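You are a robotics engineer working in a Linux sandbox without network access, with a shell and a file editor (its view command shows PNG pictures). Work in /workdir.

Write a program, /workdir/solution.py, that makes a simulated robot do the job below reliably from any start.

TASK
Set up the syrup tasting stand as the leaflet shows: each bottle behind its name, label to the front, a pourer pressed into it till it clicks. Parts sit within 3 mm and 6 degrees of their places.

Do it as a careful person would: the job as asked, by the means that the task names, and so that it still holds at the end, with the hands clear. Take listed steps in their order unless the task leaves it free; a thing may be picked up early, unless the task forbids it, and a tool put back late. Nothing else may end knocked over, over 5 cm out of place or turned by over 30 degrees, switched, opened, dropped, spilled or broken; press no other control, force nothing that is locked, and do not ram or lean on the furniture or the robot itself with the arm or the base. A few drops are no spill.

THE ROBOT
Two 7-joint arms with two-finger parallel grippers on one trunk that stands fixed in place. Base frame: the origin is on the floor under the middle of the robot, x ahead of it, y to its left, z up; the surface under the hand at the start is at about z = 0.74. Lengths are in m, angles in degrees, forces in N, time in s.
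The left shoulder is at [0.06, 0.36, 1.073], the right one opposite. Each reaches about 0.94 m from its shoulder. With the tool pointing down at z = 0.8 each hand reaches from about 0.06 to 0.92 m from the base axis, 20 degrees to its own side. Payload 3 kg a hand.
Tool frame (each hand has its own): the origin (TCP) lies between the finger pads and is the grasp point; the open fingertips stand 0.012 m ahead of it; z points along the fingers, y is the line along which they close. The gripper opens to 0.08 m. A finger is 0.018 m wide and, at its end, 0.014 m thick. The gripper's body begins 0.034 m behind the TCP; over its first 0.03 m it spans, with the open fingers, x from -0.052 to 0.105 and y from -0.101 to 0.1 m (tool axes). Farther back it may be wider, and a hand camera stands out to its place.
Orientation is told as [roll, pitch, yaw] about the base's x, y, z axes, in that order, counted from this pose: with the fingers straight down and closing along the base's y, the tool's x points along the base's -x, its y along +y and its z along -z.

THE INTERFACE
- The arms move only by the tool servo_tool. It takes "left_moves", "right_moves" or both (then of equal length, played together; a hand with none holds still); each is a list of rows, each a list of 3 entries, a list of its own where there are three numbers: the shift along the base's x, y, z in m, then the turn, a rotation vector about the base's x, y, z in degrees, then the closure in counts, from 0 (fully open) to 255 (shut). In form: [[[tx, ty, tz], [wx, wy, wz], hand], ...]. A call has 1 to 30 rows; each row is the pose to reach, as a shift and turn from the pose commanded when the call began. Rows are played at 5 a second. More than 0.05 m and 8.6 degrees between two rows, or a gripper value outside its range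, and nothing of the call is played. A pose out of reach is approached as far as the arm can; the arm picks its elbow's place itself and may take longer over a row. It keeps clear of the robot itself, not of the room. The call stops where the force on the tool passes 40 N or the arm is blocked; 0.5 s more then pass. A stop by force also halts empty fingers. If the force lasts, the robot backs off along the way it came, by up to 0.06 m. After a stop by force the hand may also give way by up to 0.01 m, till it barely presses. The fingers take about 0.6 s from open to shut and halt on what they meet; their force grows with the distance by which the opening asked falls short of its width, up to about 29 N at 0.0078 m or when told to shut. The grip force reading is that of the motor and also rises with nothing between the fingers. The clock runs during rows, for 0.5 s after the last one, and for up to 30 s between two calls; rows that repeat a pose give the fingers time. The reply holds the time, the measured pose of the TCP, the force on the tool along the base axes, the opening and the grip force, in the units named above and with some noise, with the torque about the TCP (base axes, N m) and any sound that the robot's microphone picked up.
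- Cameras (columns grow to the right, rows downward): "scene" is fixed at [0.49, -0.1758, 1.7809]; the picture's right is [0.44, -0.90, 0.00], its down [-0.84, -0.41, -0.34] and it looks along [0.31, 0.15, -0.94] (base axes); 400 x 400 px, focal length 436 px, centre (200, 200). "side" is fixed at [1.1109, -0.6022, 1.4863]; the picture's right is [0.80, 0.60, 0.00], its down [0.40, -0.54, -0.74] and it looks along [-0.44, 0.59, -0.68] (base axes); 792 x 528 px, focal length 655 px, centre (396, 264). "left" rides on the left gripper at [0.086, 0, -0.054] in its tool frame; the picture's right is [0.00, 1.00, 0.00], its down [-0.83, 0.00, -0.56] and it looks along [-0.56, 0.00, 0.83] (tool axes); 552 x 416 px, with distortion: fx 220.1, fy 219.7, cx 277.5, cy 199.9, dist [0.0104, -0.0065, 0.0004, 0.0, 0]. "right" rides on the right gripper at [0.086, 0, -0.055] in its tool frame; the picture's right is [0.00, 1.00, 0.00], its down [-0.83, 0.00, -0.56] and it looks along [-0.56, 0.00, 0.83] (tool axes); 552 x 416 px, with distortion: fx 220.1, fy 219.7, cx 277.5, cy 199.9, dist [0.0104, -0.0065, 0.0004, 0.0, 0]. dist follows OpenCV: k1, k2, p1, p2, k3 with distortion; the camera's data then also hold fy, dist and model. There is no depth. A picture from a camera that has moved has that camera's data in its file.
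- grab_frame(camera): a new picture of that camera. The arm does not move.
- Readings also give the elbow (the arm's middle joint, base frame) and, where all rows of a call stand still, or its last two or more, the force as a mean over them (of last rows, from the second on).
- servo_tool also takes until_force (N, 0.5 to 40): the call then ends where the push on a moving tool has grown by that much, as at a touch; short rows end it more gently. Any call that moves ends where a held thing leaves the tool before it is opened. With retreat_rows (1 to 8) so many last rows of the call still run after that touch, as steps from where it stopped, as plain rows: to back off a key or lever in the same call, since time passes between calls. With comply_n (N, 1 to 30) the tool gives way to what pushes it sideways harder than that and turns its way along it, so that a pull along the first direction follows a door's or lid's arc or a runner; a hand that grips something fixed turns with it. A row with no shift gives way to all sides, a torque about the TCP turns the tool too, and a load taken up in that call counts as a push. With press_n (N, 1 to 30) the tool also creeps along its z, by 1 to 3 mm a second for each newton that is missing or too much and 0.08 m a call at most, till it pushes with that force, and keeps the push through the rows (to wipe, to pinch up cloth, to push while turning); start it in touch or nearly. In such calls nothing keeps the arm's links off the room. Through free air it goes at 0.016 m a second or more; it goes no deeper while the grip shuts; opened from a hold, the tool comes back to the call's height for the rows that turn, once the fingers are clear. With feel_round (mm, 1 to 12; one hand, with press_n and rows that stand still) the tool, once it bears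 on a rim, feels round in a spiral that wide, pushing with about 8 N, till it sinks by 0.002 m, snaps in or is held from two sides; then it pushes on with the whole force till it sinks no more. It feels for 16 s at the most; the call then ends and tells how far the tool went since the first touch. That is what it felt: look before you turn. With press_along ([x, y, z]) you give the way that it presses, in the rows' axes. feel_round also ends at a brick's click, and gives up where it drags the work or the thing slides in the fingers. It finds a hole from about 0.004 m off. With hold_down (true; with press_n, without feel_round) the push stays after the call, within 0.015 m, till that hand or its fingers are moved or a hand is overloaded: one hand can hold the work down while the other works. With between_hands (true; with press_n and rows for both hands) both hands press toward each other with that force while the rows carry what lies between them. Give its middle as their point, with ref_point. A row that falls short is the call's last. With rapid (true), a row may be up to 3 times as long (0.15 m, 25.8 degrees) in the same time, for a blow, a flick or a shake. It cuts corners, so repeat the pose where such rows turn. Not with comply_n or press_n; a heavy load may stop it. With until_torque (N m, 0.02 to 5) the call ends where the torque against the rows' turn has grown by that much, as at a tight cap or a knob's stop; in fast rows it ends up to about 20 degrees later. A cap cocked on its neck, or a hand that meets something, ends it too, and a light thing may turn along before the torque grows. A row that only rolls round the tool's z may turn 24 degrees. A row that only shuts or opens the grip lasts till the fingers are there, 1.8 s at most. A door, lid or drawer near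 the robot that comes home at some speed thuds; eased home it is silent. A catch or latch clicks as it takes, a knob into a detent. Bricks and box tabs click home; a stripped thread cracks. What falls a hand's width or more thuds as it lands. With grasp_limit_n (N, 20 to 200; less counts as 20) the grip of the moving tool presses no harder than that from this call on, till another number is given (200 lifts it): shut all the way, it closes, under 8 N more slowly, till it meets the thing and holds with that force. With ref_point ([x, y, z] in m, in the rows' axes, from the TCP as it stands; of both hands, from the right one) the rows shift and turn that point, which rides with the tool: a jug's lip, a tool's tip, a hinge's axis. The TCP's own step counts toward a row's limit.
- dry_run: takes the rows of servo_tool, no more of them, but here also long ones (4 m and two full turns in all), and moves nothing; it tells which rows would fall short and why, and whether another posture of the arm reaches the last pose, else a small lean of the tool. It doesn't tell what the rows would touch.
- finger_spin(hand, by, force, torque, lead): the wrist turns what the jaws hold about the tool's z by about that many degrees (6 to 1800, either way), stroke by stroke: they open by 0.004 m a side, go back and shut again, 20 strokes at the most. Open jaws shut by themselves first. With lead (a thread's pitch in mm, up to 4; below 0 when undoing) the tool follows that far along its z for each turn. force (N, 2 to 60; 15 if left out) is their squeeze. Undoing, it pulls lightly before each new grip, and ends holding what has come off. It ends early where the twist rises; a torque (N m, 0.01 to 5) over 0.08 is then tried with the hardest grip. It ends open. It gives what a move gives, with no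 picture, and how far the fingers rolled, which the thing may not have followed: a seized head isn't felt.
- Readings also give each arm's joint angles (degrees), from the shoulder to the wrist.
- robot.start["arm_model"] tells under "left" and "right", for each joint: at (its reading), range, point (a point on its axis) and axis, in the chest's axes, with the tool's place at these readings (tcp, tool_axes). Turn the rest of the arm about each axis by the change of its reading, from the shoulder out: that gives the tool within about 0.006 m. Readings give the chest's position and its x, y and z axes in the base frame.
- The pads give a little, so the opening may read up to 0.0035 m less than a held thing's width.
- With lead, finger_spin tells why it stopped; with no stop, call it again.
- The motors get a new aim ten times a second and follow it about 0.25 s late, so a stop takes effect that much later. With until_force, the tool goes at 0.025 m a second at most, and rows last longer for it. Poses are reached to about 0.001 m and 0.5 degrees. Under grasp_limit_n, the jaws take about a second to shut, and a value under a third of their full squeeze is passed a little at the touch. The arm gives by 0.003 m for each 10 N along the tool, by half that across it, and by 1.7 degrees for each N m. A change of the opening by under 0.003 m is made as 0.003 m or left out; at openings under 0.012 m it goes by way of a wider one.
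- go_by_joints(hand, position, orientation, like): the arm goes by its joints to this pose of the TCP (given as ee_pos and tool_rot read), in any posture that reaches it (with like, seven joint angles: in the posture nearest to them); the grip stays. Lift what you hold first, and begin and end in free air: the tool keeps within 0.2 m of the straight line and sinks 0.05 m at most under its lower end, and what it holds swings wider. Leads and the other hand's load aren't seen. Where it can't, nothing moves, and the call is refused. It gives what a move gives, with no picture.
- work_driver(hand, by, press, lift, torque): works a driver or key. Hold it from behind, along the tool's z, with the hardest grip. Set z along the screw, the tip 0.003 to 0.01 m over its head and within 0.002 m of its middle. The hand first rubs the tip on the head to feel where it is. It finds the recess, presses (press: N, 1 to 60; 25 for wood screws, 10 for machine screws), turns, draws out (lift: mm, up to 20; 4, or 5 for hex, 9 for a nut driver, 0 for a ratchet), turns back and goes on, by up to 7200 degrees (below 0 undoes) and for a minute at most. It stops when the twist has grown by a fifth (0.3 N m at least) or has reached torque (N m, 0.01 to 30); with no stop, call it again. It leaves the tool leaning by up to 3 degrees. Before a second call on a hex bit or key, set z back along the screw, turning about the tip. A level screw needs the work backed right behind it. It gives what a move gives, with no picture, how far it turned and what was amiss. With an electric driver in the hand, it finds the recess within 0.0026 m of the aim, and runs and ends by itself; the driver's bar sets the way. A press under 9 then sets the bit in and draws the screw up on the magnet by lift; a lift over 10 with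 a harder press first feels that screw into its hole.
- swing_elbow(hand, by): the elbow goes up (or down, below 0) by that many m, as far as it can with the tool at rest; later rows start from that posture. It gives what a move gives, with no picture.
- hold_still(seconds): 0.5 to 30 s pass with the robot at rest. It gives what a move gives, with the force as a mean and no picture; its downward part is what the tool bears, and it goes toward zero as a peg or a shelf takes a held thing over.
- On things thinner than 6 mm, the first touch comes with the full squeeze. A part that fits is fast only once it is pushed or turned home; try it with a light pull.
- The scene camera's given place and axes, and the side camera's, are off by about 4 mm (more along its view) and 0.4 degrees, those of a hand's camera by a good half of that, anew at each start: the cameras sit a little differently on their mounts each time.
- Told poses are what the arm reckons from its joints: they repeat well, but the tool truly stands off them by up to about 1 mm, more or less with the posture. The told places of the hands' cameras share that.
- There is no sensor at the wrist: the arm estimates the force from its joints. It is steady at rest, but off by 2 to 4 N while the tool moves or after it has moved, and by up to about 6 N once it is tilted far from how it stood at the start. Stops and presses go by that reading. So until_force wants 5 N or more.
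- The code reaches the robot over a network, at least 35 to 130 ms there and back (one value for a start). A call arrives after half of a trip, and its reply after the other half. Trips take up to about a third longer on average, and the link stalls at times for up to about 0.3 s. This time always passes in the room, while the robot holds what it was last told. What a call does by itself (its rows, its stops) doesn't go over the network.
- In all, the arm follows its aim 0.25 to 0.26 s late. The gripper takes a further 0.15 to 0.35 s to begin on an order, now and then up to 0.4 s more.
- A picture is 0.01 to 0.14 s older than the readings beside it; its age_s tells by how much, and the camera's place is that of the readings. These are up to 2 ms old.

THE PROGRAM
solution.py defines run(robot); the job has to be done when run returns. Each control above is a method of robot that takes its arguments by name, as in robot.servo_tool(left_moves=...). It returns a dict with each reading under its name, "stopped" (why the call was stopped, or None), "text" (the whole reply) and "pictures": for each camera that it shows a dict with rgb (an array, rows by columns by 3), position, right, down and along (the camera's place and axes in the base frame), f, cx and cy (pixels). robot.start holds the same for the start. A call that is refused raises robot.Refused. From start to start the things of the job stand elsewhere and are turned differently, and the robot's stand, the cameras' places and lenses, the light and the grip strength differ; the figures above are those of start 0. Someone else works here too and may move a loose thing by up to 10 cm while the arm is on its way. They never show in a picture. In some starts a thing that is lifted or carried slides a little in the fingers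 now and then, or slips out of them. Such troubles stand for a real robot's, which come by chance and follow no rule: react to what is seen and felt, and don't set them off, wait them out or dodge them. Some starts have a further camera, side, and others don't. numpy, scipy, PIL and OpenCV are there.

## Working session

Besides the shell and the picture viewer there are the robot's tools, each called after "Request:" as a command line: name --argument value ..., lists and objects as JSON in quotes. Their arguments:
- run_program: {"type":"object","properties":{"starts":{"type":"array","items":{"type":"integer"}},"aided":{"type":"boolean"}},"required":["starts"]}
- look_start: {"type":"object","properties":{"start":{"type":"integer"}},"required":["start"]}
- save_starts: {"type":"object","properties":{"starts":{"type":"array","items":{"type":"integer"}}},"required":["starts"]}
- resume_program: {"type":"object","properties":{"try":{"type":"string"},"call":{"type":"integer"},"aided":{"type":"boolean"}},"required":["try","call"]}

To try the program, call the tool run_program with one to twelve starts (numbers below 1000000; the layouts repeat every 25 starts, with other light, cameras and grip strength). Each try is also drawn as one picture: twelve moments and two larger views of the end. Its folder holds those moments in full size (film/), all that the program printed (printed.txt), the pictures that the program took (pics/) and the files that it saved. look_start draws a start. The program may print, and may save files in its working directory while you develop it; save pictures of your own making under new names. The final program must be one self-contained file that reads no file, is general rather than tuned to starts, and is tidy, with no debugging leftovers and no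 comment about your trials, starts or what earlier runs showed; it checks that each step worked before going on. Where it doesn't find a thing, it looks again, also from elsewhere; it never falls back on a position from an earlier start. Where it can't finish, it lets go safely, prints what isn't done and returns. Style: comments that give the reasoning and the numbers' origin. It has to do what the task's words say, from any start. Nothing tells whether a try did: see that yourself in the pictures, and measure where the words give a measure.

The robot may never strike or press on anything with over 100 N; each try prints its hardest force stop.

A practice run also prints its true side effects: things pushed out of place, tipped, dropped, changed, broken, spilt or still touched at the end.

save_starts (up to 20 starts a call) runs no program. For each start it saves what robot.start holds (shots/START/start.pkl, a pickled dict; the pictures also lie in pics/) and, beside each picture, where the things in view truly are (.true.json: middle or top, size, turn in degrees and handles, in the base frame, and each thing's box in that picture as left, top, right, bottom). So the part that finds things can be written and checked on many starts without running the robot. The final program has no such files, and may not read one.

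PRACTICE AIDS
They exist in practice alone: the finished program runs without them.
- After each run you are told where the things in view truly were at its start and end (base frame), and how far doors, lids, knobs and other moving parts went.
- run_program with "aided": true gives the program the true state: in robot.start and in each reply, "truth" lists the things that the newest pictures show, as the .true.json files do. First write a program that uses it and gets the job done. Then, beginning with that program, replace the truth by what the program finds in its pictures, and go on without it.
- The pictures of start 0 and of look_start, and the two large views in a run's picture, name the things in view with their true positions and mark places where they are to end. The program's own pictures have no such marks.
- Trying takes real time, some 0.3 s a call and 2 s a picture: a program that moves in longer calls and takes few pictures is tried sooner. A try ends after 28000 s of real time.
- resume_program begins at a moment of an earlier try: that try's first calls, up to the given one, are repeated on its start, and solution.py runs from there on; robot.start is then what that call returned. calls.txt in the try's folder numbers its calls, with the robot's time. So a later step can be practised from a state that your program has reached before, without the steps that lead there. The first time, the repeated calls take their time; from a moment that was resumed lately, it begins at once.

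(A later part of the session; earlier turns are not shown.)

```bash
cd /workdir; cat src/50_hand.py src/60_plan.py
```

```text
# ---------------------------------------------------------------- the arms

TOOL_DOWN = np.diag([-1.0, 1.0, -1.0, 1.0])
# The hand cameras' places and axes in the tool frame, as the robot tells them.
MOUNTS = {'left': (85.5, 0, -54.3), 'right': (85.6, 0, -55.5)}
MOUNT_AXES = np.array([[0, -0.8268, -0.5625, 0], [1, 0, 0, 0], [0, -0.5625, 0.8268, 0], [0, 0, 0, 1]])
WIDE = 80.0
ABOVE_BOTTLES = TABLE + 115
STAND_OFF = ABOVE_BOTTLES + 12  # the TCP's least height for a first look at a thing to take
TOUCH = 7.0  # N; the force reading wanders by up to 4 N on the move


class Setback(Exception):
    """Something did not go as planned; looking again may put it right."""


def tool_pose(at, yaw=0.0, pitch=0.0, roll=0.0):
    """Fingers down, then leaning about the line of closing (pitch) or across it (roll), then turned."""
    return standing(*at, yaw) @ frame(turn=(roll, pitch, 0)) @ TOOL_DOWN


def way_up(tool):
    """The steepest way that slides the fingers along what is between them."""
    return square_to(tool[:3, 1], Z)


class Hand(Part):
    """One arm with its gripper and camera. What it carries is held by `jaws`, which take up any slide."""

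    def __init__(self, robot, name):
        super().__init__(name, None)
        self.robot, self.side = robot, 1 if name == 'left' else -1
        self.shoulder = 1000 * np.add(robot.start['arm_model'][name]['point'][0], robot.start['chest position'])
        self.camera, self.mount = Camera(3.0, 0.25), frame(MOUNTS[name]) @ MOUNT_AXES
        self.jaws, self.load, self.grasp = Part('jaws', None, np.eye(4), self), None, None
        self.park = tool_pose((530, 560 * self.side, 1050))
        self.clicked = False
        self._read(robot.start)
        self.aim, self.asked = self.pose, self.opening

    def _read(self, reply):
        roll, pitch, yaw = reply[f'{self.name}_tool_rot']
        self.put(standing(*1000 * np.array(reply[f'{self.name}_ee_pos']), yaw)
                 @ frame(turn=pitch * Y) @ frame(turn=roll * X) @ TOOL_DOWN)
        self.opening, self.push = 1000 * reply[f'{self.name}_grip_width'], reply[f'{self.name}_force'][2]
        self.elbow = 1000 * np.array(reply[f'{self.name}_elbow'])
        self.clicked |= any(line.startswith('heard') and ('snap' in line or 'click' in line)
                            for line in reply['text'].splitlines())

    def _arm(self, poses):
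        """Where the wrist lies, how the forearm points and the last joint's angle, with the elbow at its top.

        From the robot's arm model: the wrist is 207 behind the TCP and 88 to the side that the forearm
        comes from; the links are 327 and 393 long, and the forearm's axis is 12 steeper than its link."""
        axes = poses[:, :3, 2]
        flanges = poses[:, :3, 3] - 207 * axes
        forearms = (flanges - self.shoulder) * (1, 1, 0)
        for _ in range(5):
            wrists = flanges - 88 * square_to(axes, forearms)
            reach, length = unit(wrists - self.shoulder), norm(wrists - self.shoulder)[:, None]
            bend = np.arccos(np.clip((length ** 2 + 393 ** 2 - 327 ** 2) / (2 * 393 * length), -1, 1)) + np.radians(12)
            forearms = reach * np.cos(bend) - square_to(reach, Z) * np.sin(bend)
        x, y, _ = np.einsum('pi,pij->jp', forearms, poses[:, :3, :3])
        return wrists, forearms, wrap(self.side * np.degrees(np.arctan2(-y, -x)) + 45) - 45

    def strain(self, poses):
        """0 for an easy pose, toward 1 near the arm's limits, infinite beyond them."""
        poses = np.reshape(poses, (-1, 4, 4))
        (wrists, forearms, twists), axes = self._arm(poses), poses[:, :3, 2]
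        strain = np.max([
            (norm(wrists - self.shoulder) - 685) / 25,  # stretched out, the arm is 719 long
            (np.abs(twists + 45) - 130) / 17,  # the last joint spans -209 to 119, less what the elbow's swing takes
            (25 - angle(forearms, axes)) / 15,  # with the tool in line with the forearm, the wrist flips
            (angle(square_to(forearms, axes), square_to(forearms, -Z)) - 80) / 30], 0)  # the forearm's roll
        return np.where(strain > 1, np.inf, np.maximum(strain, 0))

    def effort(self, poses):
        """The cost of working at each of the poses, with room to rise from them."""
        lean = angle(poses[:, :3, 2], -Z)
        raised = poses.copy()
        raised[:, 2, 3] = np.maximum(poses[:, 2, 3] + 55, STAND_OFF)
        strain = np.maximum(self.strain(poses), self.strain(raised))
        return np.where(lean < 70, 0.5 * (lean / 20) ** 1.5 + 1.2 * strain, np.inf)

    def body(self, poses, opening):
        """The boxes of fingers, hand, wrist and forearm at each of the poses."""
        return (finger_boxes(opening) + HAND).at(poses) + self.forearm(poses)

    def forearm(self, poses):
        poses = np.reshape(poses, (-1, 4, 4))
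        wrists, forearms, _ = self._arm(poses)

        def at_wrists(back, up):
            frames = poses.copy()
            frames[:, :3] = np.stack([back, np.cross(up, back), up, wrists], 2)
            return frames

        return (WRIST.at(at_wrists(square_to(poses[:, :3, 2], -forearms), -poses[:, :3, 2]))
                + FOREARMS[self.name].at(at_wrists(-forearms, square_to(forearms, Z))))

    def coordinates(self, pose):
        """A pose as x, y, z, yaw, pitch and roll, with the yaw unwound to suit the last joint."""
        upright = pose @ TOOL_DOWN
        lean = unit(np.cross(upright[2, :3], Z)) * lean_of(upright)
        x, y, _ = pose[:3, 3] - self.shoulder
        roughly = np.degrees(np.arctan2(y, x)) + self.side * self._arm(pose[None])[2][0]
        yaw = roughly + wrap(yaw_of(upright @ frame(turn=-lean)) - roughly)
        return np.array([*pose[:3, 3], yaw, lean[1], lean[0]])

    @staticmethod
    def between(start, end, step, turn, ease=False):
        """Poses from one set of coordinates to another, at most a step and a turn apart."""
        count = int(np.ceil(max(norm(end[:3] - start[:3]) / step, np.abs(end[3:] - start[3:]).sum() / turn, 1)))
        # Half steps at both ends spare the load a jerk.
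        shares = np.r_[(np.arange(count) + 0.5) / count, 1] if ease else (np.arange(count) + 1) / count
        return [tool_pose(at[:3], *at[3:]) for at in start + shares[:, None] * (end - start)]

    def play(self, poses, **options):
        """Pass through the poses, five a second. False if the arm was stopped or fell short."""
        closure = int(np.clip(round(255 * (1 - self.asked / WIDE)), 0, 255))
        for first in range(0, len(poses), 22):
            chunk = poses[first:first + 22]
            rows = [[((pose - self.aim)[:3, 3] / 1000).tolist(), rotation_vector(pose @ inverse(self.aim)).tolist(),
                     closure] for pose in chunk]
            width, reply = self.opening, self.robot.servo_tool(**{f'{self.name}_moves': rows}, **options)
            self._read(reply)
            # A press holds the tool back by 3 mm for each 10 N; more than that is a shortfall.
            behind = norm((self.pose - chunk[-1])[:3, 3]) > 7 + 0.4 * abs(self.push)
            self.aim = self.pose if reply['stopped'] or behind else chunk[-1]
            # Round a part that stays where it is, the opening changes by a twentieth at most.
            if self.load and (self.opening < 0.9 * width - 0.1 or 'left the tool' in (reply['stopped'] or '')):
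                # The arm runs on for about three rows before a slip stops it.
                row = norm((np.array(chunk) - self.pose)[:, :3, 3]).argmin()
                self._slipped(chunk[max(row - 3, 0)])
            if reply['stopped'] or behind:
                return False
        return True

    def _slipped(self, tool):
        """The fingers have either shut on nothing, or caught the part at another place."""
        self._read(self.robot.hold_still(seconds=1))
        if self.opening > 1.5:
            raise Setback(f'the {self.load.name} slid through the fingers')
        dropped, self.load = self.load, None
        dropped.put(flat(tool @ inverse(self.pose) @ dropped.pose))
        dropped.lost = True
        raise Setback(f'the {dropped.name} slipped out of the fingers')

    def carry(self, part, pose):
        """Note that a part is in the fingers. The jaws' z points the way in which it would slide."""
        down, across = -way_up(self.pose), self.pose[:3, 1]
        jaws = self.pose.copy()
        jaws[:3, :3] = np.stack([np.cross(across, down), across, down], 1)
        self.jaws.put(jaws, self)
        part.put(pose, self.jaws)
        self.load = part

    @property
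    def parked(self):
        return norm((self.pose - self.park)[:3, 3]) < 10

    @property
    def carried(self):
        """The boxes of the load in the tool frame."""
        return self.load.boxes.at(inverse(self.pose)) if self.load else Boxes()

    def go(self, pose, step=40.0, turn=7.5, **options):
        """Go straight to a pose and settle there."""
        poses = self.between(self.coordinates(self.aim), self.coordinates(pose), step, turn, ease=True)
        return self.play(poses + poses[-1:], **options)

    def press(self, force, **options):
        """Push straight down with a force for two seconds, then take the load off again."""
        self.play([self.aim] * 10, press_n=force, press_along=[0, 0, -1], **options)
        self.ease_off()

    def ease_off(self):
        """Take the spring out of the arm, which gives 0.3 mm for each newton."""
        for _ in range(3):
            self.aim = self.pose
            if self.push > 3:
                self.play([shifted(self.aim, 0.3 * (self.push - 1) * Z)] * 2)

    def raise_elbow(self):
        """The elbow wanders sideways as the hand turns; the model of the forearm has it at the top."""
        sideways = unit(np.cross(Z, self._arm(self.pose[None])[0][0] - self.shoulder))
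        for _ in range(3):
            if abs((self.elbow - self.shoulder) @ sideways) > 70:
                self._read(self.robot.swing_elbow(hand=self.name, by=0.2))
                self.aim = self.pose

    def grip(self, opening):
        self.asked = opening
        self.play([self.aim])

    def look(self):
        """A picture from the hand's camera, which also tells the tool's pose at that moment."""
        picture = self.robot.grab_frame(camera=self.name)['pictures'][self.name]
        view = View(picture, self.camera)
        self.aim = self.local = view.told @ inverse(self.mount)
        view.hide((finger_boxes(self.opening) + BODY_EDGE).grown(1.5).at(self.pose))
        return view

    def calibrate(self, view):
        """The open pads stand at known places in their own camera's picture, which ties the camera to the TCP."""
        pads = Part('pads', pads_shape(), view.told @ inverse(self.mount))
        fit([view.unhidden()], [pads], {pads: (0.1, 0.1, 0.1, 0.05, 0.05, 0.05)}, [self.camera], (4, 3, 2, 2))


# ---------------------------------------------------------------- planning


class Grasp:
    """A way to hold a part: the tool's pose in the part's frame, the opening before and after, and a cost."""

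    def __init__(self, hold, opening, width, cost=0.0, stiff=True, tip=np.eye(4), flush=False):
        self.hold, self.opening, self.width, self.cost = hold, opening, width, cost
        self.stiff = stiff  # other grasps only serve to set a part down on the bare table
        self.tip = tip  # how the closing fingers tip the part over first
        self.flush = flush  # the fingertips have to go right down to what the part lies on


def dip(pitch):
    """How much lower than before a fingertip's corner comes when the tool leans."""
    return 9 * abs(np.sin(np.radians(pitch))) + 12 * (np.cos(np.radians(pitch)) - 1)


def grasps_from_above(name):
    """Leaning the tool about the line of closing adds reach and leaves the part upright."""
    slight, around, product = range(-20, 21, 10), range(0, 360, 30), itertools.product
    if name.endswith('bottle'):
        # The flat sides give a stiff hold. The neck suits any yaw, but the bottle can swing in it.
        return ([Grasp(tool_pose(69 * Z, yaw, pitch), 52, 38.5) for yaw, pitch in product(SQUARE, slight)]
                + [Grasp(tool_pose(95 * Z, yaw, pitch), 34, 20.8, 3, False) for yaw, pitch in product(around, slight)])
    if name == 'pourer':
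        # By the spout, the fingertips stand on the collar and press it home.
        return ([Grasp(tool_pose((41.5 + dip(pitch)) * Z, yaw, pitch), 16, 6)
                 for yaw, pitch in product((90, 270), slight)]
                + [Grasp(tool_pose(30 * Z, yaw), 33, 20.5, 2.5) for yaw in around])
    if name == 'post':
        return [Grasp(tool_pose(z * Z, yaw, pitch), 32, 17.5, (z - 152) / 50)
                for z, yaw, pitch in product((152, 163), SQUARE, range(-30, 31, 10))]
    if name == 'drip grid':
        # Leaning across the line of closing grips it askew, which is still good enough to bring it nearer.
        holds = list(product(range(-60, 61, 30), (0, 180), slight))
        return ([Grasp(tool_pose((x, 0, 20 + dip(pitch)), yaw, pitch), 42, 29.4, (x / 45) ** 2)
                 for x, yaw, pitch in holds]
                + [Grasp(tool_pose((x, 0, 21 + dip(pitch)), yaw, pitch, roll), 39, 30.5, 1.1 + (x / 45) ** 2, False)
                   for (x, yaw, pitch), roll in product(holds, (-11, 11))])
    if name == 'sign':
        # For more reach the sign is leant toward the robot, rest and all, about the rest's front edge.
        return [Grasp(tool_pose((x, 0, 42), yaw), 30 + 1.5 * lean, 3.5, (lean / 20) ** 1.5 + (x / 40) ** 2,
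                      tip=frame((0, -22, -5), lean * X) @ frame((0, 22, 5)))
                for x, yaw, lean in product((-40, 0, 40), (0, 180), (0, 6, 12, 17, 22))]
    # The base is slid by a rib between two pockets, an end wall, or the wall behind a pocket.
    walls = ([(x, 6, 90, 27, 15, 0) for x in (-84, -28, 28, 84)] + [(x, 6, 90, 40, 27.4, 0) for x in (-146, 146)]
             + [(x, 47, 0, 54, 41.5, 1.5) for x in POCKETS])
    return [Grasp(tool_pose((x, y, 28 + dip(pitch)), yaw + flip, pitch), opening, width, cost + (x / 110) ** 2)
            for (x, y, yaw, opening, width, cost), flip, pitch in product(walls, (0, 180), slight)]


def grasps_from_aside(name, pose):
    """For a part that has fallen over into that pose. Held at about 45 degrees, it can be stood up in one turn."""
    across_y, across_x = (0, 180), (90, 270)
    around = np.degrees(np.arctan2(pose[2, 1], pose[2, 0])) + np.add.outer(across_y, (0, -15, 15, -30, 30)).ravel()
    # Where it can be held: a pose on its axis, the width, the yaws, how far the TCP may be off the axis, and a cost.
    places = {
        'bottle': [(frame(z * Z), *hold) for z, *hold in (
            (62, 38.5, SQUARE, (4, 24), 0), (38, 38.5, SQUARE, (4, 24), 0.5), (90, 20.8, around, (2, 9), 3))],
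        'pourer': [(frame(18 * Z), 20.5, around, (1.5, 9), 0), (frame(38 * Z), 6, around, (2, 9), 2),
                   (frame((0, -3, 31), 90 * Y), 61, across_x, (2, 9), 2)],
        'post': [(frame((87.5 + z) * Z), 17.5, SQUARE, (3, 14), abs(z) / 30) for z in (0, -30, 30, -70, 70)],
< truncated lines 274-592 >
...s]
        tried = ((self.hands[h], tools[k]) for h, k in zip(*np.unravel_index(np.argsort(costs, None), costs.shape))
                 if np.isfinite(costs[h, k]))
        options, fallback = list(itertools.islice(
            ((hand, tool) for hand, tool in tried if hand.body([tool, shifted(tool, 25 * Z)], 0).gap(others) >= 2
             and hand.body(shifted(tool, 50 * Z), WIDE).gap(others) >= 6), 80)), None
        middle, lying = part.boxes.limits().mean(0), part.shape.laid(part.pose)
        sinks = max(0, (middle - part.shape.boxes.at(lying).limits().mean(0))[2]) * Z
        # It can be drawn over a block that it rests on.
        under = [other for other in (scene.pourer_block, scene.post_block, scene.rest)
                 if other.boxes.gap(part.boxes) < 1 < sinks[2]]
        passed = together(other.boxes for other in scene.parts if other.known and other not in (part, *under))
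        for length, heading in itertools.product((50, 90, 140, 200, 25), random.permutation(range(0, 360, 20))):
            shift = apply(standing(0, 0, 0, heading), length * X)
            shifts, end = np.array([frame(share * shift) for share in np.linspace(0, 1, 9)]), shifted(lying, shift)
            boxes = part.shape.boxes.at(end)
            if (boxes.gap(scene.obstacles(part)) < 3 or boxes.gap(scene.beyond_edge()) < 20
                    or part.boxes.at(shifts).gap(passed) < min(part.boxes.gap(passed), 0) - 2):
                continue
            ways = ((hand, np.array([*shifts @ tool, shifted(tool, shift - sinks)])) for hand, tool in options)
            stroke = first((part, hand, way[0], shift) for hand, way in ways
                           if np.isfinite(hand.strain(way)).all() and hand.body(way, 0).gap(others) >= 1.5)
            with self.imagining():
                part.put(end)
                if stroke and sum(map(len, self.ways_to_take(part).values())) >= 10:
                    return stroke
            # Any other place is at least a new chance.
            fallback = fallback or stroke
        return fallback

    def rehearse(self, limit=np.inf):
        """The cost of the rest of the job. A seat out of reach counts the more, the sooner it is due."""
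        cost, loose = 0.0, self.scene.loose()
        with self.imagining():
            while cost < limit and (seats := self.open_seats()):
                move = self.next_move(seats)
                if not move:
                    seat = seats[0]
                    part = next(part for part in seat.parts if not part.seat)
                    # A part that can be taken at all can be set aside and taken anew.
                    spare = part.lost or part in loose and self.can_take(part)
                    part.put(seat.pose())
                    move = spare and self.best_move(part, seat)
                    cost += 2.5 if move else 30 if cost else 100
                if move:
                    part, seat, cost = move.part, move.seat, cost + move.cost
                part.put(seat.pose(), seat.holder, seat)
        return cost

    def slides(self):
        """A lattice of base poses (x, y, yaw), the effort of sliding there, and each one's predecessor."""
        scene, here = self.scene, self.scene.base.pose
        axes = [at + step * np.arange(min(0, (low - at) // step), max(0, (high - at) // step) + 1)
                for at, step, low, high in ((here[0, 3], 12, scene.front_edge + 70, 930), (here[1, 3], 12, -270, 200),
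                                            (wrap(yaw_of(here) + 90) - 90, 6, -200, 20))]
        lattice = np.stack(np.meshgrid(*axes, indexing='ij'), -1)
        footprint = np.array(list(itertools.product(np.linspace(-160, 160, 13), np.linspace(-68, 68, 6), [0])))
        spots = lattice[..., None, :2] + [apply(standing(0, 0, 0, yaw), footprint)[:, :2] for yaw in axes[2]]
        # Fixed things have to be passed; loose ones can be set aside first. A corner may overhang a little.
        fixed = np.minimum(scene.obstacles(scene.base, *scene.loose()).room(spots),
                           scene.beyond_edge().at(frame(-40 * X)).room(spots)).min(-1)
        loose = together(part.boxes for part in scene.loose()).room(spots).min(-1)
        toll = 1 + (22 / np.maximum(fixed, 0.5)) ** 3 + 4 * ramp(loose, 25, 10)
        index, links = np.arange(toll.size).reshape(toll.shape), []
        for step in itertools.product((-1, 0, 1), repeat=3):
            ends = [index[tuple(slice(max(0, k * sign), size + min(0, k * sign)) for k, size in zip(step, toll.shape))]
                    for sign in (-1, 1)]
            links.append(np.reshape([12 * norm(np.array(step)) * toll.ravel()[ends[1]], *ends], (3, -1)))
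        weights, *ends = np.hstack(links)
        start = norm(lattice - (*here[:2, 3], wrap(yaw_of(here) + 90) - 90)).argmin()
        graph = coo_matrix((weights, np.array(ends, int)), (toll.size, toll.size))
        return lattice.reshape(-1, 3), *dijkstra(graph, indices=start, return_predecessors=True)

    def base_way(self):
        """Poses through which to slide the base so that the rest of the job is easier, and what is in their way."""
        scene, base = self.scene, self.scene.base
        places, efforts, previous = self.slides()
        xs, ys, yaws = places.T
        cos, sin = np.cos(np.radians(yaws)), np.sin(np.radians(yaws))
        # At the end the base has to lie wholly on the table, best with a strip before it to catch what may fall.
        strips = xs - 160 * np.abs(cos) - 68 * np.abs(sin) - scene.front_edge
        costs = 2 + efforts / 400 + np.maximum(8 - strips, 0) + 3 * ramp(strips, 80, 0)
        # For a first ranking, both arms should reach every pocket with the tool upright.
        ranks = costs + sum((np.maximum(np.hypot(xs + cos * x - hand.shoulder[0], ys + sin * x - hand.shoulder[1])
                                        - 775, 0) / 60) ** 1.5 for x in POCKETS for hand in self.hands)
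        best, takeable = (self.rehearse(), None), set(filter(self.can_take, scene.loose()))
        for _ in range(25):
            goal = ranks.argmin()
            ranks[norm(places - places[goal]) < 25] = np.inf
            nodes = [goal]
            while previous[nodes[0]] >= 0:
                nodes.insert(0, previous[nodes[0]])
            way = [standing(x, y, TABLE, yaw) for x, y, yaw in places[nodes]]
            swept = base.shape.boxes.at(way)
            blockers = [part for part in scene.loose()
                        if swept.gap(part.boxes) < min(12, base.boxes.gap(part.boxes) - 1)]
            if len(way) < 2 or swept.gap(scene.obstacles(base, *scene.loose())) < 2 or not takeable >= {*blockers}:
                continue
            with self.imagining():
                for part in blockers:
                    part.lost = True
                if sum(len(leg) for _, _, leg in self.handles(way)) == len(way) - 1:
                    base.put(way[-1])
                    cost = costs[goal] + self.rehearse(best[0] - costs[goal])
                    best = min(best, (cost, (way, blockers)), key=lambda entry: entry[0])
        return best[1]

    def handles(self, way):
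        """Split the base's way into legs, each with the hand and grasp that get furthest along it."""
        base = self.scene.base
        others, poses, legs = self.scene.obstacles(base), np.array(way), []
        load = together(part.boxes for part in self.scene.members(base) if part is not base).at(inverse(base.pose))
        while len(poses) > 1 and len(legs) < 3:
            options = []
            for hand, grasp in itertools.product(self.hands, self.from_above[base.name]):
                efforts = np.maximum.accumulate(hand.effort(poses @ grasp.hold))
                options += [(grasp.cost + 1.6 * efforts[end] + 4 * (end < len(poses) - 1) - 6 * end / len(poses),
                             end, hand, grasp) for end in range(len(poses) - 1, 0, -3) if np.isfinite(efforts[end])]
            for _, end, hand, grasp in sorted(options, key=lambda option: option[0])[:80]:
                tools = poses[:end + 1] @ grasp.hold
                if hand.body(grasp.hold, grasp.opening).gap(load) >= 3 and hand.body(
                        [*tools, shifted(tools[0], 40 * Z)], grasp.opening).gap(others) >= 8:
                    break
            else:
                break
            legs.append((hand, grasp, poses[1:end + 1]))
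            poses = poses[end:]
        return legs

    def in_the_way(self, hand):
        """The boxes of the other hand, unless it stands aside."""
        other = self.other(hand)
        return Boxes() if other.parked else other.body(other.pose, other.opening)

    def ways(self, hand, goal):
        """Ways worth trying from where the hand is to a goal, as lists of coordinates."""
        random, (a, b) = self.random, map(hand.coordinates, (hand.aim, goal))

        def level(at, z, lean=1, pull=0):
            return np.r_[at[:2] + pull * unit(hand.shoulder[:2] - at[:2]), z, at[3], lean * at[4:]]

        yield [a, b]
        # Up, across and down. A long turn is easier on the wrist with the tool upright, and nearer to the shoulder.
        for top, (lean, pull) in itertools.product(max(a[2], b[2]) + np.arange(0, 260, 20),
                                                   ((1, 0), (0.5, 0), (0, 0), (0.5, 60), (0, 60), (0, 120))):
            yield [a, level(a, top, lean, pull), level(b, top, lean, pull), b]
            if pull:
                yield [a, level(a, top), level(a, top, lean, pull), level(b, top, lean, pull), level(b, top), b]
        # A leaning hand comes and goes best along its fingers.
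        for out, back in itertools.product((0, 60, 120), (0, 60, 120, 200)):
            yield [a, a - np.r_[out * hand.aim[:3, 2], 0, 0, 0], b - np.r_[back * goal[:3, 2], 0, 0, 0], b]
        for count, low in itertools.product((1, 2) * 150, (False, True) if hand.load else (False,)):
            vias = a + np.sort(random.uniform(-0.2, 1.2, (count, 6)).clip(0, 1), 0) * (b - a)
            vias += random.normal(0, (60, 45, 0, 15, 0, 0), (count, 6))
            vias[:, 2] += random.uniform(0, 200)
            vias[:, 4:] *= min(1, random.uniform(0, 3))
            if low:
                # Round things rather than over them, rising only next to the goal.
                z = min(a[2], b[2]) + max(0, random.uniform(-30, 70))
                vias = [level(a, max(a[2], z)), *(level(via, z) for via in vias),
                        level(vias[-1], max(b[2], z)), level(b, max(b[2], z))]
            yield [a, *vias, b]

    def route(self, hand, goal, margin):
        """The best of many tried ways that keeps the margin, as tool poses; None if none does."""
        start, carried = hand.aim, hand.carried
        obstacles = self.scene.obstacles(hand) + self.scene.hazards() + self.in_the_way(hand) + TABLE_TOP

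        def room(poses):
            return (hand.body(poses, hand.opening if hand.load else WIDE) + carried.at(poses)).gap(obstacles, margin)

        def near_ends(points):
            return [(norm(offsets) < 40) | (norm(offsets[:, :2]) < 1)
                    for offsets in (points - end[:3, 3] for end in (start, goal))]

        at_ends = room([start]), room([goal])
        if at_ends[1] < 2:
            return None
        hanging, rated = min(start[2, 3] - carried.at(start).corners()[..., 2].min(initial=start[2, 3] - 12), 200), []
        for way in self.ways(hand, goal):
            way = np.array([way[0], *(b for a, b in itertools.pairwise(way) if norm(b - a) > 0.01)])
            legs = np.diff(way, axis=0)
            points = way[:-1, None, :3] + legs[:, None, :3] * np.linspace(0.05, 0.95, 10)[:, None]
            x, _, z = (points - hanging * Z).T
            # The lower a load is carried, and the further from the table's edge, the less harm a fall does.
            # An empty hand stays above the bottles' height instead, since someone may move one at any time.
            risk = ((z - TABLE) / 40 * (1 + ramp(x - self.scene.front_edge, 170, 50)) if hand.load
                    else 3 * ramp(z, ABOVE_BOTTLES, ABOVE_BOTTLES - 15) * norm(unit(legs[:, :3])[:, :2]))
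            cost = (1 + risk.mean(0)) @ norm(legs[:, :3]) + np.abs(legs[:, 3:]).sum() + 40 * len(legs)
            rated.append((cost, way, points.reshape(-1, 3)))
        for _, way, points in sorted(rated, key=lambda entry: entry[0]):
            # A quick test of the lowest point alone rules most ways out.
            if obstacles.grown(margin - 1).contain(points[~np.any(near_ends(points), 0)] - hanging * Z).any():
                continue
            poses = np.array([start, *(pose for leg in itertools.pairwise(way) for pose in hand.between(*leg, 12, 5))])
            reached = np.isfinite(hand.strain(poses))
            # Next to its ends and straight above them, a way cannot be asked to have more room than they have.
            wanted = np.minimum(*(np.where(near, least, margin)
                                  for near, least in zip(near_ends(poses[:, :3, 3]), at_ends)))
            if reached[reached.argmax():].all() and all(
                    room(poses[wanted == least]) >= least - 0.5 for least in np.unique(wanted)[::-1]):
                return [tool_pose(at[:3], *at[3:]) for at in way[1:]] or [goal]
        return None

    def vantages(self, points, normal, hands, earlier):
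        """Hands and tool poses from which the points would show well, facing `normal`, the best first."""
        middle, rated = np.mean(points, 0), []
        obstacles = self.scene.obstacles(*hands) + TABLE_TOP
        # What the points lie in does not hide them.
        hides = ~obstacles.cut(middle, middle[None] + 0.01)[0]
        for hand, yaw, pitch, height, slant in itertools.product(
                hands, range(0, 360, 20), (0, 20), (140, 190, 250, 320), (15, 28, 40)):
            eye = apply(standing(*middle + height * Z, yaw), -height * np.tan(np.radians(slant + pitch)) * X)
            pose = tool_pose((0, 0, 0), yaw, -pitch)
            pose[:3, 3] = eye - apply(pose, hand.mount[:3, 3])
            if not hand.strain(pose)[0] < 0.7:
                continue
            x, y, z = apply(inverse(pose @ hand.mount), points).T
            # The part of the picture that the fingers leave free.
            shown = (np.abs(x) < 1.1 * z) & (y < 0.22 * z) & (y > -0.8 * z)
            shown &= ~(obstacles.cut(eye, points) & hides).any(1)
            facing = unit(eye - middle) @ normal
            novelty = min([ramp(norm(eye - other), 0, 200) for other in earlier], default=1)
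            score = shown.mean() ** 2 * novelty * min(facing, 0.65) / (norm(eye - middle) + 200)
            rated.append((score, hand, pose))
        obstacles += self.scene.hazards()
        for score, hand, pose in sorted(rated, key=lambda entry: -entry[0]):
            if score > 0 and (hand.body(pose, WIDE) + hand.carried.at(pose)).gap(obstacles) >= 20:
                yield hand, pose
```

```bash
cd /workdir; cat src/70_job.py
```

```text
# ---------------------------------------------------------------- the job


class Job:
    def __init__(self, robot):
        self.scene = Scene()
        self.hands = [Hand(robot, 'left'), Hand(robot, 'right')]
        self.planner = Planner(self.scene, self.hands)
        self.base_spot = None  # where the base was when it was last judged to lie well
        self.failed = []  # the remedies that have come to nothing since one last worked
        self.unchecked = False  # whether the stand is due for inspection
        self.nudges = 0

    # ---- getting about

    def make_way(self, hand):
        """Have the other hand stand aside, unless it carries something."""
        other = self.planner.other(hand)
        if not other.parked and not other.load:
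            self.travel(other, other.park)

    def travel(self, hand, goal):
        """Bring a hand to a pose by a free way."""
        if goal is not hand.park:
            self.make_way(hand)
        way = self.planner.route(hand, goal, 20.0) or self.planner.route(hand, goal, 8.0)
        if not way:
            raise Setback(f'the {hand.name} hand has no free way')
        for pose in way:
            if not hand.go(pose):
                raise Setback(f'the {hand.name} hand was stopped on its way')
            hand.raise_elbow()

    def lookers(self):
        """A hand that carries something does the looking itself, rather than take it off to the side."""
        return [hand for hand in self.hands if hand.load] or self.hands

    def look_from(self, hand, pose):
        if not hand.load:
            hand.asked = WIDE
        self.travel(hand, pose)
        view, other = hand.look(), self.planner.other(hand)
        view.hide(view.blind + hand.carried.at(hand.pose) + self.planner.in_the_way(hand))
        if other.load:
            self.scene.refit_load(other, view, OFFERED, OFFERED)
        return view

    def look_at(self, points, normal, earlier):
        """A picture of some points, from a place unlike those of the earlier pictures."""
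        places = self.planner.vantages(points, normal, self.lookers(), [view.eye for view in earlier])
        for hand, pose in itertools.islice(places, 8):
            self.make_way(hand)
            if self.planner.route(hand, pose, 8.0):
                return self.look_from(hand, pose)
        raise Setback('there is no place to look from')

    # ---- finding things

    def sweep(self, hand):
        """Five pictures from well above the tallest part. The turns let the camera's mount be solved for."""
        lift = hand.carried.corners()[..., 2].max(initial=0)
        return [self.look_from(hand, tool_pose((x, y * hand.side, z + lift), yaw * hand.side))
                for x, y, z, yaw in ((660, 480, 1000, -75), (620, 300, 1020, 0), (660, 30, 1000, 68),
                                     (660, 30, 1000, -15), (660, 30, 1000, -105))]

    def survey(self):
        """Look the table over, tie the cameras to the hands, and find everything. Returns the pictures."""
        scene, cameras = self.scene, [hand.camera for hand in self.hands]
        sweeps = [self.sweep(hand) for hand in self.hands]
        views = sweeps[0] + sweeps[1]
        # Before that, the cameras' errors spoil many of the edges.
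        if not scene.find(scene.base, Floorplan(views), least=0.15):
            raise Setback('the base is nowhere to be seen')
        # The base alone brings the cameras to within a millimetre, near enough to find the pads' edges.
        fit(views, scene.parts, {scene.base: ON_TABLE}, cameras, (8, 6, 4, 3, 2), noise=10)
        for hand, sweep in zip(self.hands, sweeps):
            for view in sweep[1:4]:
                hand.calibrate(view)
        plan = Floorplan(views)
        for part in scene.parts:
            if part.holder is None:
                scene.find(part, plan)
        found = {part: NUDGED for part in scene.parts if part.holder is None and part.known}
        fit(views, scene.parts, found, cameras, (2, 2), noise=5)
        scene.front_edge = plan.front_edge()
        return views

    def review(self):
        """Look the table over again for things that are no longer where they were. Returns the pictures."""
        views = [view for hand in self.lookers() for view in self.sweep(hand)]
        for view in views:
            self.scene.watch(view)
        return views

    def find_near(self, part, views):
        """Find a thing in at least three close pictures of where it is thought to be."""
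        scene, count = self.scene, len(views)
        low, high = part.boxes.limits() + np.outer((-1, 1), (60, 60, 0)) * part.lost
        points = np.array([(x, y, high[2] + 3) for x, y in itertools.product(*np.linspace(low[:2], high[:2], 3).T)])

        def close():
            return [view for view in views if norm(view.eye - points[4]) < 300 + norm(high - low) / 2
                    and view.sees(points, scene.obstacles(part)).mean() > 0.7]

        while len(close()) < 3 and len(views) < count + 4:
            views.append(self.look_at(points, Z, views))
            scene.watch(views[-1])
        return part.known and len(views) == count or scene.find(part, Floorplan(views))

    def search(self, part, views):
        """Look for a lost thing near where it was, then all over the table, and closely where it turns up."""
        if part.local is None or not self.find_near(part, views):
            views += self.review()
            if not self.scene.find(part, Floorplan(views)):
                return False
        return part is self.scene.leaflet or self.find_near(part, views)

    def find_lost(self, views=()):
        """Find whatever is missing, and which way round it is."""
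        scene, views = self.scene, list(views)
        for _ in range(3):
            for part in [part for part in scene.parts if part.lost]:
                if self.search(part, views):
                    continue
                if any(other.within(part) for other in (scene.base, *scene.kit)):
                    raise Setback(f'the {part.name} is nowhere to be seen')
                scene.parts.remove(part)
            for part in scene.kit:
                # A bottle that lies is read once it has been stood up.
                if part in scene.unread and part.known and not part.holder and (
                        part.stands or part not in scene.bottles):
                    self.read(part, views)
            if all(part.known for part in scene.parts):
                return
        raise Setback('things keep moving')

    def read(self, part, views):
        """Look at a part till it is clear which of its twin poses it has, and turn its frame to the likeliest."""
        scene, telltale = self.scene, part.shape.telltale
        votes, extra = scene.votes(part, views), []
        faces = np.array([[part.pose @ twin @ side for side in telltale.sides] for twin in telltale.twins])
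        # Faces that look up or toward the robot are the easiest to see.
        ease = np.where(faces[..., 2, 1] > 0.3, -np.inf, faces[..., :3, 1] @ (X - 2 * Z) / 10)

        def clear():
            # Either one twin's telltale shows, or it is plainly missing in all the others.
            second, best = np.sort(votes)[-2:]
            return best >= 0 and best - second > 0.9

        for _ in range(8):
            if clear() or part.lost:
                break
            k = np.unravel_index((votes[:, None] + ease).argmax(), ease.shape)
            ease[k] -= 0.6
            with contextlib.suppress(Setback):
                extra.append(self.look_at(apply(faces[k], telltale.points), -faces[k][:3, 1], extra))
                scene.watch(extra[-1])
                votes += scene.votes(part, extra[-1:])
        if part.known and clear():
            part.put(part.pose @ telltale.twins[votes.argmax()])
            scene.unread.remove(part)
        elif part.stands and votes.max() > -0.8:
            part.lost = True
            raise Setback(f'it does not show which way round the {part.name} is')

    def inspect(self):
        """Look at the stand from two sides, or from four if something seems amiss."""
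        scene, views, faults = self.scene, [], []
        top = max(part.boxes.limits()[1, 2] for part in scene.members(scene.base)) - TABLE
        points = apply(scene.base.pose, list(itertools.product((-150, 0, 150), (-70, 40), (28, top + 4))))
        while len(views) < 2 or faults and len(views) < 4:
            views.append(self.look_at(points, unit(Z - scene.base.pose[:3, 1]), views))
            scene.watch(views[-1], scene.base)
            if scene.base.lost:
                return
            faults, offset = scene.faults(views)
        self.unchecked = False
        for part in faults:
            part.put(part.pose)
            part.lost = True
            scene.unread |= {part} if part.shape.telltale else set()
        if faults:
            raise Setback(f'the {faults[0].name} does not sit as it should')
        if abs(offset) > 1.5 and self.nudges < 2:
            self.nudge(scene.sign, -offset * scene.base.pose[:3, 0])

    # ---- handling

    def take(self, hand, part, grasp):
        """Close the fingers on a part, after a look from above the bottles' height and one from close by."""
        scene = self.scene
        high = self.planner.pick_poses(part, grasp)[1]
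        goal = shifted(high, max(0, STAND_OFF - high[2, 3]) * Z)
        for _ in range(4):
            scene.watch(self.look_from(hand, goal), part)
            if any(other.lost for other in scene.parts):
                raise Setback('something has been moved')
            low, goal = self.planner.pick_poses(part, grasp)
            # The fingers are wide open for a look; where that leaves no room, the look from above has to do.
            if norm((goal - hand.pose)[:3, 3]) < 8 or not self.planner.route(hand, goal, 8.0):
                break
        hand.grip(grasp.opening)
        hand.go(goal, step=10, until_force=TOUCH)
        if hand.go(low, step=5, until_force=TOUCH) and grasp.flush:
            hand.go(low @ frame(4.5 * Z), step=1.5, until_force=TOUCH)
        if norm((hand.pose - low)[:3, 3]) < (6 if grasp.flush else 2.5):
            if grasp.flush:
                hand.ease_off()
            hand.grip(0)
            if abs(hand.opening - grasp.width) < 2.5:
                # The pads centre the part and square it up; along them it stays where it stood.
                off = inverse(hand.pose) @ low
                off = frame(off[:3, 3] * (1, 0, 1), rotation_vector(off) * Y)
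                hand.carry(part, hand.pose @ off @ inverse(grasp.hold))
                hand.grasp = grasp
                return goal
            hand.grip(grasp.opening)
        hand.go(goal, step=10)
        grasp.cost += 1
        if not self.planner.carrier(part):
            # It may have been pushed, or knocked out of its holder.
            part.put(part.pose)
            part.lost = True
        raise Setback(f'the fingers did not get hold of the {part.name}')

    def pick_up(self, move):
        """Take a part, unless it is in the fingers already, and lift it just clear of what is round it."""
        hand = move.hand
        if not hand.load:
            high, obstacles = self.take(hand, move.part, move.grasp), self.scene.obstacles(move.part) + TABLE_TOP
            poses = hand.between(hand.coordinates(hand.aim), hand.coordinates(high), 4, 90)
            hand.go(next((pose for pose in poses if hand.carried.at(pose).gap(obstacles) > 20), high), step=8)

    def release(self, hand, part, opening):
        """Open the fingers and draw them up."""
        hand.load = None
        hand.grip(opening)
        hand.go(self.planner.above(part, part.pose, hand.aim), step=12)

    def slide_base(self):
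        """Slide the base to where the arms reach all of it, if that helps. True if anything was done."""
        scene, planner, base = self.scene, self.planner, self.scene.base
        way, blockers = planner.base_way() or ((), ())
        for part in blockers:
            move = planner.set_aside(part, base.shape.boxes.at(way))
            if not move:
                raise Setback(f'there is no room to set the {part.name} aside')
            self.fill(move)
        for hand, grasp, poses in planner.handles(way):
            self.take(hand, base, grasp)
            hand.load = None
            base.put(flat(base.pose))
            hold, count = inverse(base.pose) @ hand.pose, 0
            # The arm is springy: aiming 3 higher takes 10 N, the base's weight, off the table.
            hand.go(shifted(hand.aim, 3 * Z))
            # If friction turns the base between the pads, it prises them apart: time for a new grip.
            while count < len(poses) and hand.opening < grasp.width + 1.2 and hand.go(
                    shifted(poses[count] @ hold, 3 * Z), step=6, turn=3, until_force=15):
                count += 1
            hand.go(shifted(hand.aim, -3 * Z))
            base.put(flat(hand.pose @ inverse(hold)))
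            self.release(hand, base, grasp.opening)
            base.lost = True
            self.find_lost()
            if base.shape.apart(base.pose, poses[-1]) > 15:
                grasp.cost += 1
                raise Setback('the base did not slide all the way')
        return bool(way)

    def measure(self, hand, holder=None):
        """Find the carried part in the fingers and, in the same picture, the holder that it is to go into."""
        view = hand.look()
        self.scene.refit_load(hand, view, FIRM, SLID)
        self.scene.watch(view, holder)

    def insert(self, hand, seat, turn):
        """Lower the carried part into a seat, feeling for the hole if it stands on the rim."""
        part, aside, offsets = hand.load, np.zeros(3), itertools.cycle((1.5, -1.5, 3, -3, 0))

        def tool(height):
            return shifted(seat.pose(turn), aside + height * Z) @ inverse(part.pose) @ hand.pose

        def above():
            return (part.pose - seat.pose(turn))[2, 3]

        for _ in range(6):
            self.travel(hand, tool(seat.depth + HOVER))
            self.measure(hand, seat.holder)
            if any(other.lost for other in self.scene.parts):
                self.find_lost()
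                if not (seat.holder and self.planner.best_move(part, seat)):
                    raise Setback(f'the way to the place of the {part.name} has changed')
                continue
            if norm((tool(seat.depth + HOVER) - hand.pose)[:3, 3]) > 8:
                continue
            if hand.go(tool(seat.depth + 4), step=5, until_force=TOUCH):
                # Slowly past the rim: a stop takes effect a quarter of a second late.
                hand.go(tool(-5), step=1.7, until_force=TOUCH)
            if seat.holder and above() > 0.3 * seat.depth:
                # A post's foot sticks on the rim while its top is led round, so it is only pressed.
                on_rim = above() > seat.depth - 4 and part.name != 'post'
                hand.press(12, **({'feel_round': 3} if on_rim else {}))
            if hand.clicked or above() < (0.4 * seat.depth if seat.holder else 8):
                return
            hand.ease_off()
            hand.go(shifted(hand.pose, (seat.depth + HOVER - above()) * Z), step=8)
            # The pads fix the part along their line of closing, so a miss lies mainly across that line.
            aside = next(offsets) * np.cross(Z, hand.pose[:3, 1]) + self.planner.random.normal(0, (0.4, 0.4, 0))
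        raise Setback(f'the {part.name} does not go into its place')

    def fill(self, move):
        """Bring a part to its seat."""
        hand, part, seat = move.hand, move.part, move.seat
        self.pick_up(move)
        hand.clicked = False
        self.insert(hand, seat, move.turn)
        if part in self.scene.pourers and seat.parts:
            # It takes 25 N at most.
            for _ in range(3):
                if not hand.clicked:
                    hand.press(30)
            if not hand.clicked:
                raise Setback('the pourer does not click')
        hand.ease_off()
        part.put(seat.pose(move.turn), seat.holder, seat if seat.parts else None)
        self.release(hand, part, move.grasp.opening)
        if not seat.holder:
            # Nothing has guided it, so see how it has come to stand.
            part.lost = True
            self.find_lost()

    def nudge(self, part, shift):
        """Shift a seated part within its play, lifted just enough not to drag what holds it."""
        seat, move = part.seat, self.planner.best_move(part, part.seat)
        self.nudges += 1
        if move:
            self.unchecked = True
            self.take(move.hand, part, move.grasp)
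            for step in (3 * Z, shift, -3 * Z):
                move.hand.go(shifted(move.hand.aim, step), step=1.5)
            part.put(seat.pose(), seat.holder, seat)
            self.release(move.hand, part, move.grasp.opening)

    def hand_over(self, meeting):
        """Pass a part to the other hand, which takes it with a grasp that suits its seat."""
        move, grasp = meeting
        scene, planner, giver, part = self.scene, self.planner, move.hand, move.part
        self.pick_up(move)
        self.travel(giver, move.seat.pose() @ inverse(part.pose) @ giver.pose)
        self.take(planner.other(giver), part, grasp)
        self.release(giver, part, move.grasp.opening)
        self.travel(giver, giver.park)
        if part not in scene.unread and (move := planner.put_right(part)):
            self.fill(move)

    def drag(self, stroke):
        """Press the shut fingertips on a part and draw it along: the pads grip better than the table."""
        part, hand, tool, shift = stroke
        self.travel(hand, shifted(tool, 50 * Z))
        hand.grip(0)
        hand.go(shifted(tool, -10 * Z), step=4, until_force=TOUCH)
        start = hand.aim
        hand.play([shifted(start, share * shift) for share in np.linspace(0, 1, 22)], press_n=8, press_along=[0, 0, -1])
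        part.put(shifted(part.pose, (hand.pose - start)[:3, 3] * (1, 1, 0)))
        part.lost = True
        hand.go(shifted(hand.pose, 50 * Z), step=8)

    def rescue(self, part):
        """Bring a part that has fallen, or is still in the fingers after a setback, a step nearer to its seat."""
        scene, planner = self.scene, self.planner
        scene.upset.add(part)
        # Each remedy is a plan and the way to carry it out.
        remedies = [(planner.put_right, self.fill), (planner.put_away, self.fill), (planner.meeting, self.hand_over),
                    (planner.lay_aside, self.fill), (planner.stroke, self.drag), (planner.make_room, self.fill)]
        if hand := planner.carrier(part):
            if not self.failed:
                hand.go(shifted(hand.aim, 30 * Z), step=8)
            self.measure(hand)
            # The hold may be what went wrong, so it is better taken anew.
            remedies = [remedies[k] for k in (1, 0, 2, 3)]
        if part in scene.unread:
            barred = [planner.put_right] + [planner.put_away, planner.meeting] * (part not in scene.bottles)
            remedies = [remedy for remedy in remedies if remedy[0] not in barred]
        self.unchecked = True
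        for plan, act in sorted(remedies, key=lambda remedy: self.failed.count(remedy[0]) // 2):
            if found := plan(part):
                self.failed.append(plan)
                act(found)
                self.failed.clear()
                return
        part.lost = not hand
        raise Setback(f'nothing can be done with the {part.name}')

    def advance(self, seats):
        """Do the next thing toward filling the open seats of a step."""
        scene, planner = self.scene, self.planner
        move = planner.next_move(seats)
        # The grid goes in before the base is slid, if it can: that clears the front of the table.
        judged = self.base_spot is not None and scene.base.shape.apart(self.base_spot, scene.base.pose) < 20
        if not judged and not (move and move.part is scene.grid):
            moved = self.slide_base()
            self.base_spot = scene.base.pose if scene.grid.seat or not moved else None
            if moved:
                return
        if not move or move.cost > AWKWARD:
            detours = (planner.detour(part, seat) for seat in seats for part in seat.parts if part in scene.loose())
            move = first(detours) or move
        if move:
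            self.fill(move)
            self.unchecked = all(seat.part for seat in seats)
        elif not self.slide_base():
            raise Setback(f'there is no way to put {seats[0].name}')

    def step(self):
        """Do whatever is most pressing. False once nothing is left to do."""
        scene = self.scene
        self.find_lost(self.survey() if scene.front_edge is None else ())
        if parts := [hand.load for hand in self.hands if hand.load] or self.planner.to_rescue():
            self.rescue(parts[0])
        elif self.unchecked:
            self.inspect()
        elif seats := self.planner.open_seats():
            self.advance(seats)
        else:
            return False
        return True

    def finish(self):
        """Set down anything that is still in the fingers right where it is, and take the hands away."""
        for hand in self.hands:
            with contextlib.suppress(Setback):
                if hand.load:
                    part = hand.load
                    hand.go(shifted(hand.aim, (TABLE - hand.aim[2, 3]) * Z), step=5, until_force=TOUCH)
                    hand.ease_off()
                    part.put(part.pose)
                    self.release(hand, part, min(hand.opening + 14, WIDE))
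            with contextlib.suppress(Setback):
                self.travel(hand, hand.park)


def run(robot):
    job, setbacks = Job(robot), 0
    # Without mishaps the job takes about 25 steps. Six setbacks in a row mean that it is stuck.
    for _ in range(120):
        try:
            if setbacks == 6 or not job.step():
                break
            setbacks = 0
        except (Setback, robot.Refused) as setback:
            print(f'Setback: {setback}.')
            setbacks += 1
            # If no cause shows, something may have changed unseen.
            if all(part.known for part in job.scene.parts) and not any(hand.load for hand in job.hands):
                with contextlib.suppress(Setback):
                    job.review()
    job.finish()
    missing = [seat.name for step in job.planner.steps for seat in step if not seat.part]
    print('Not done: ' + ', '.join(missing) + '.' if missing else 'The stand is set up.')
```

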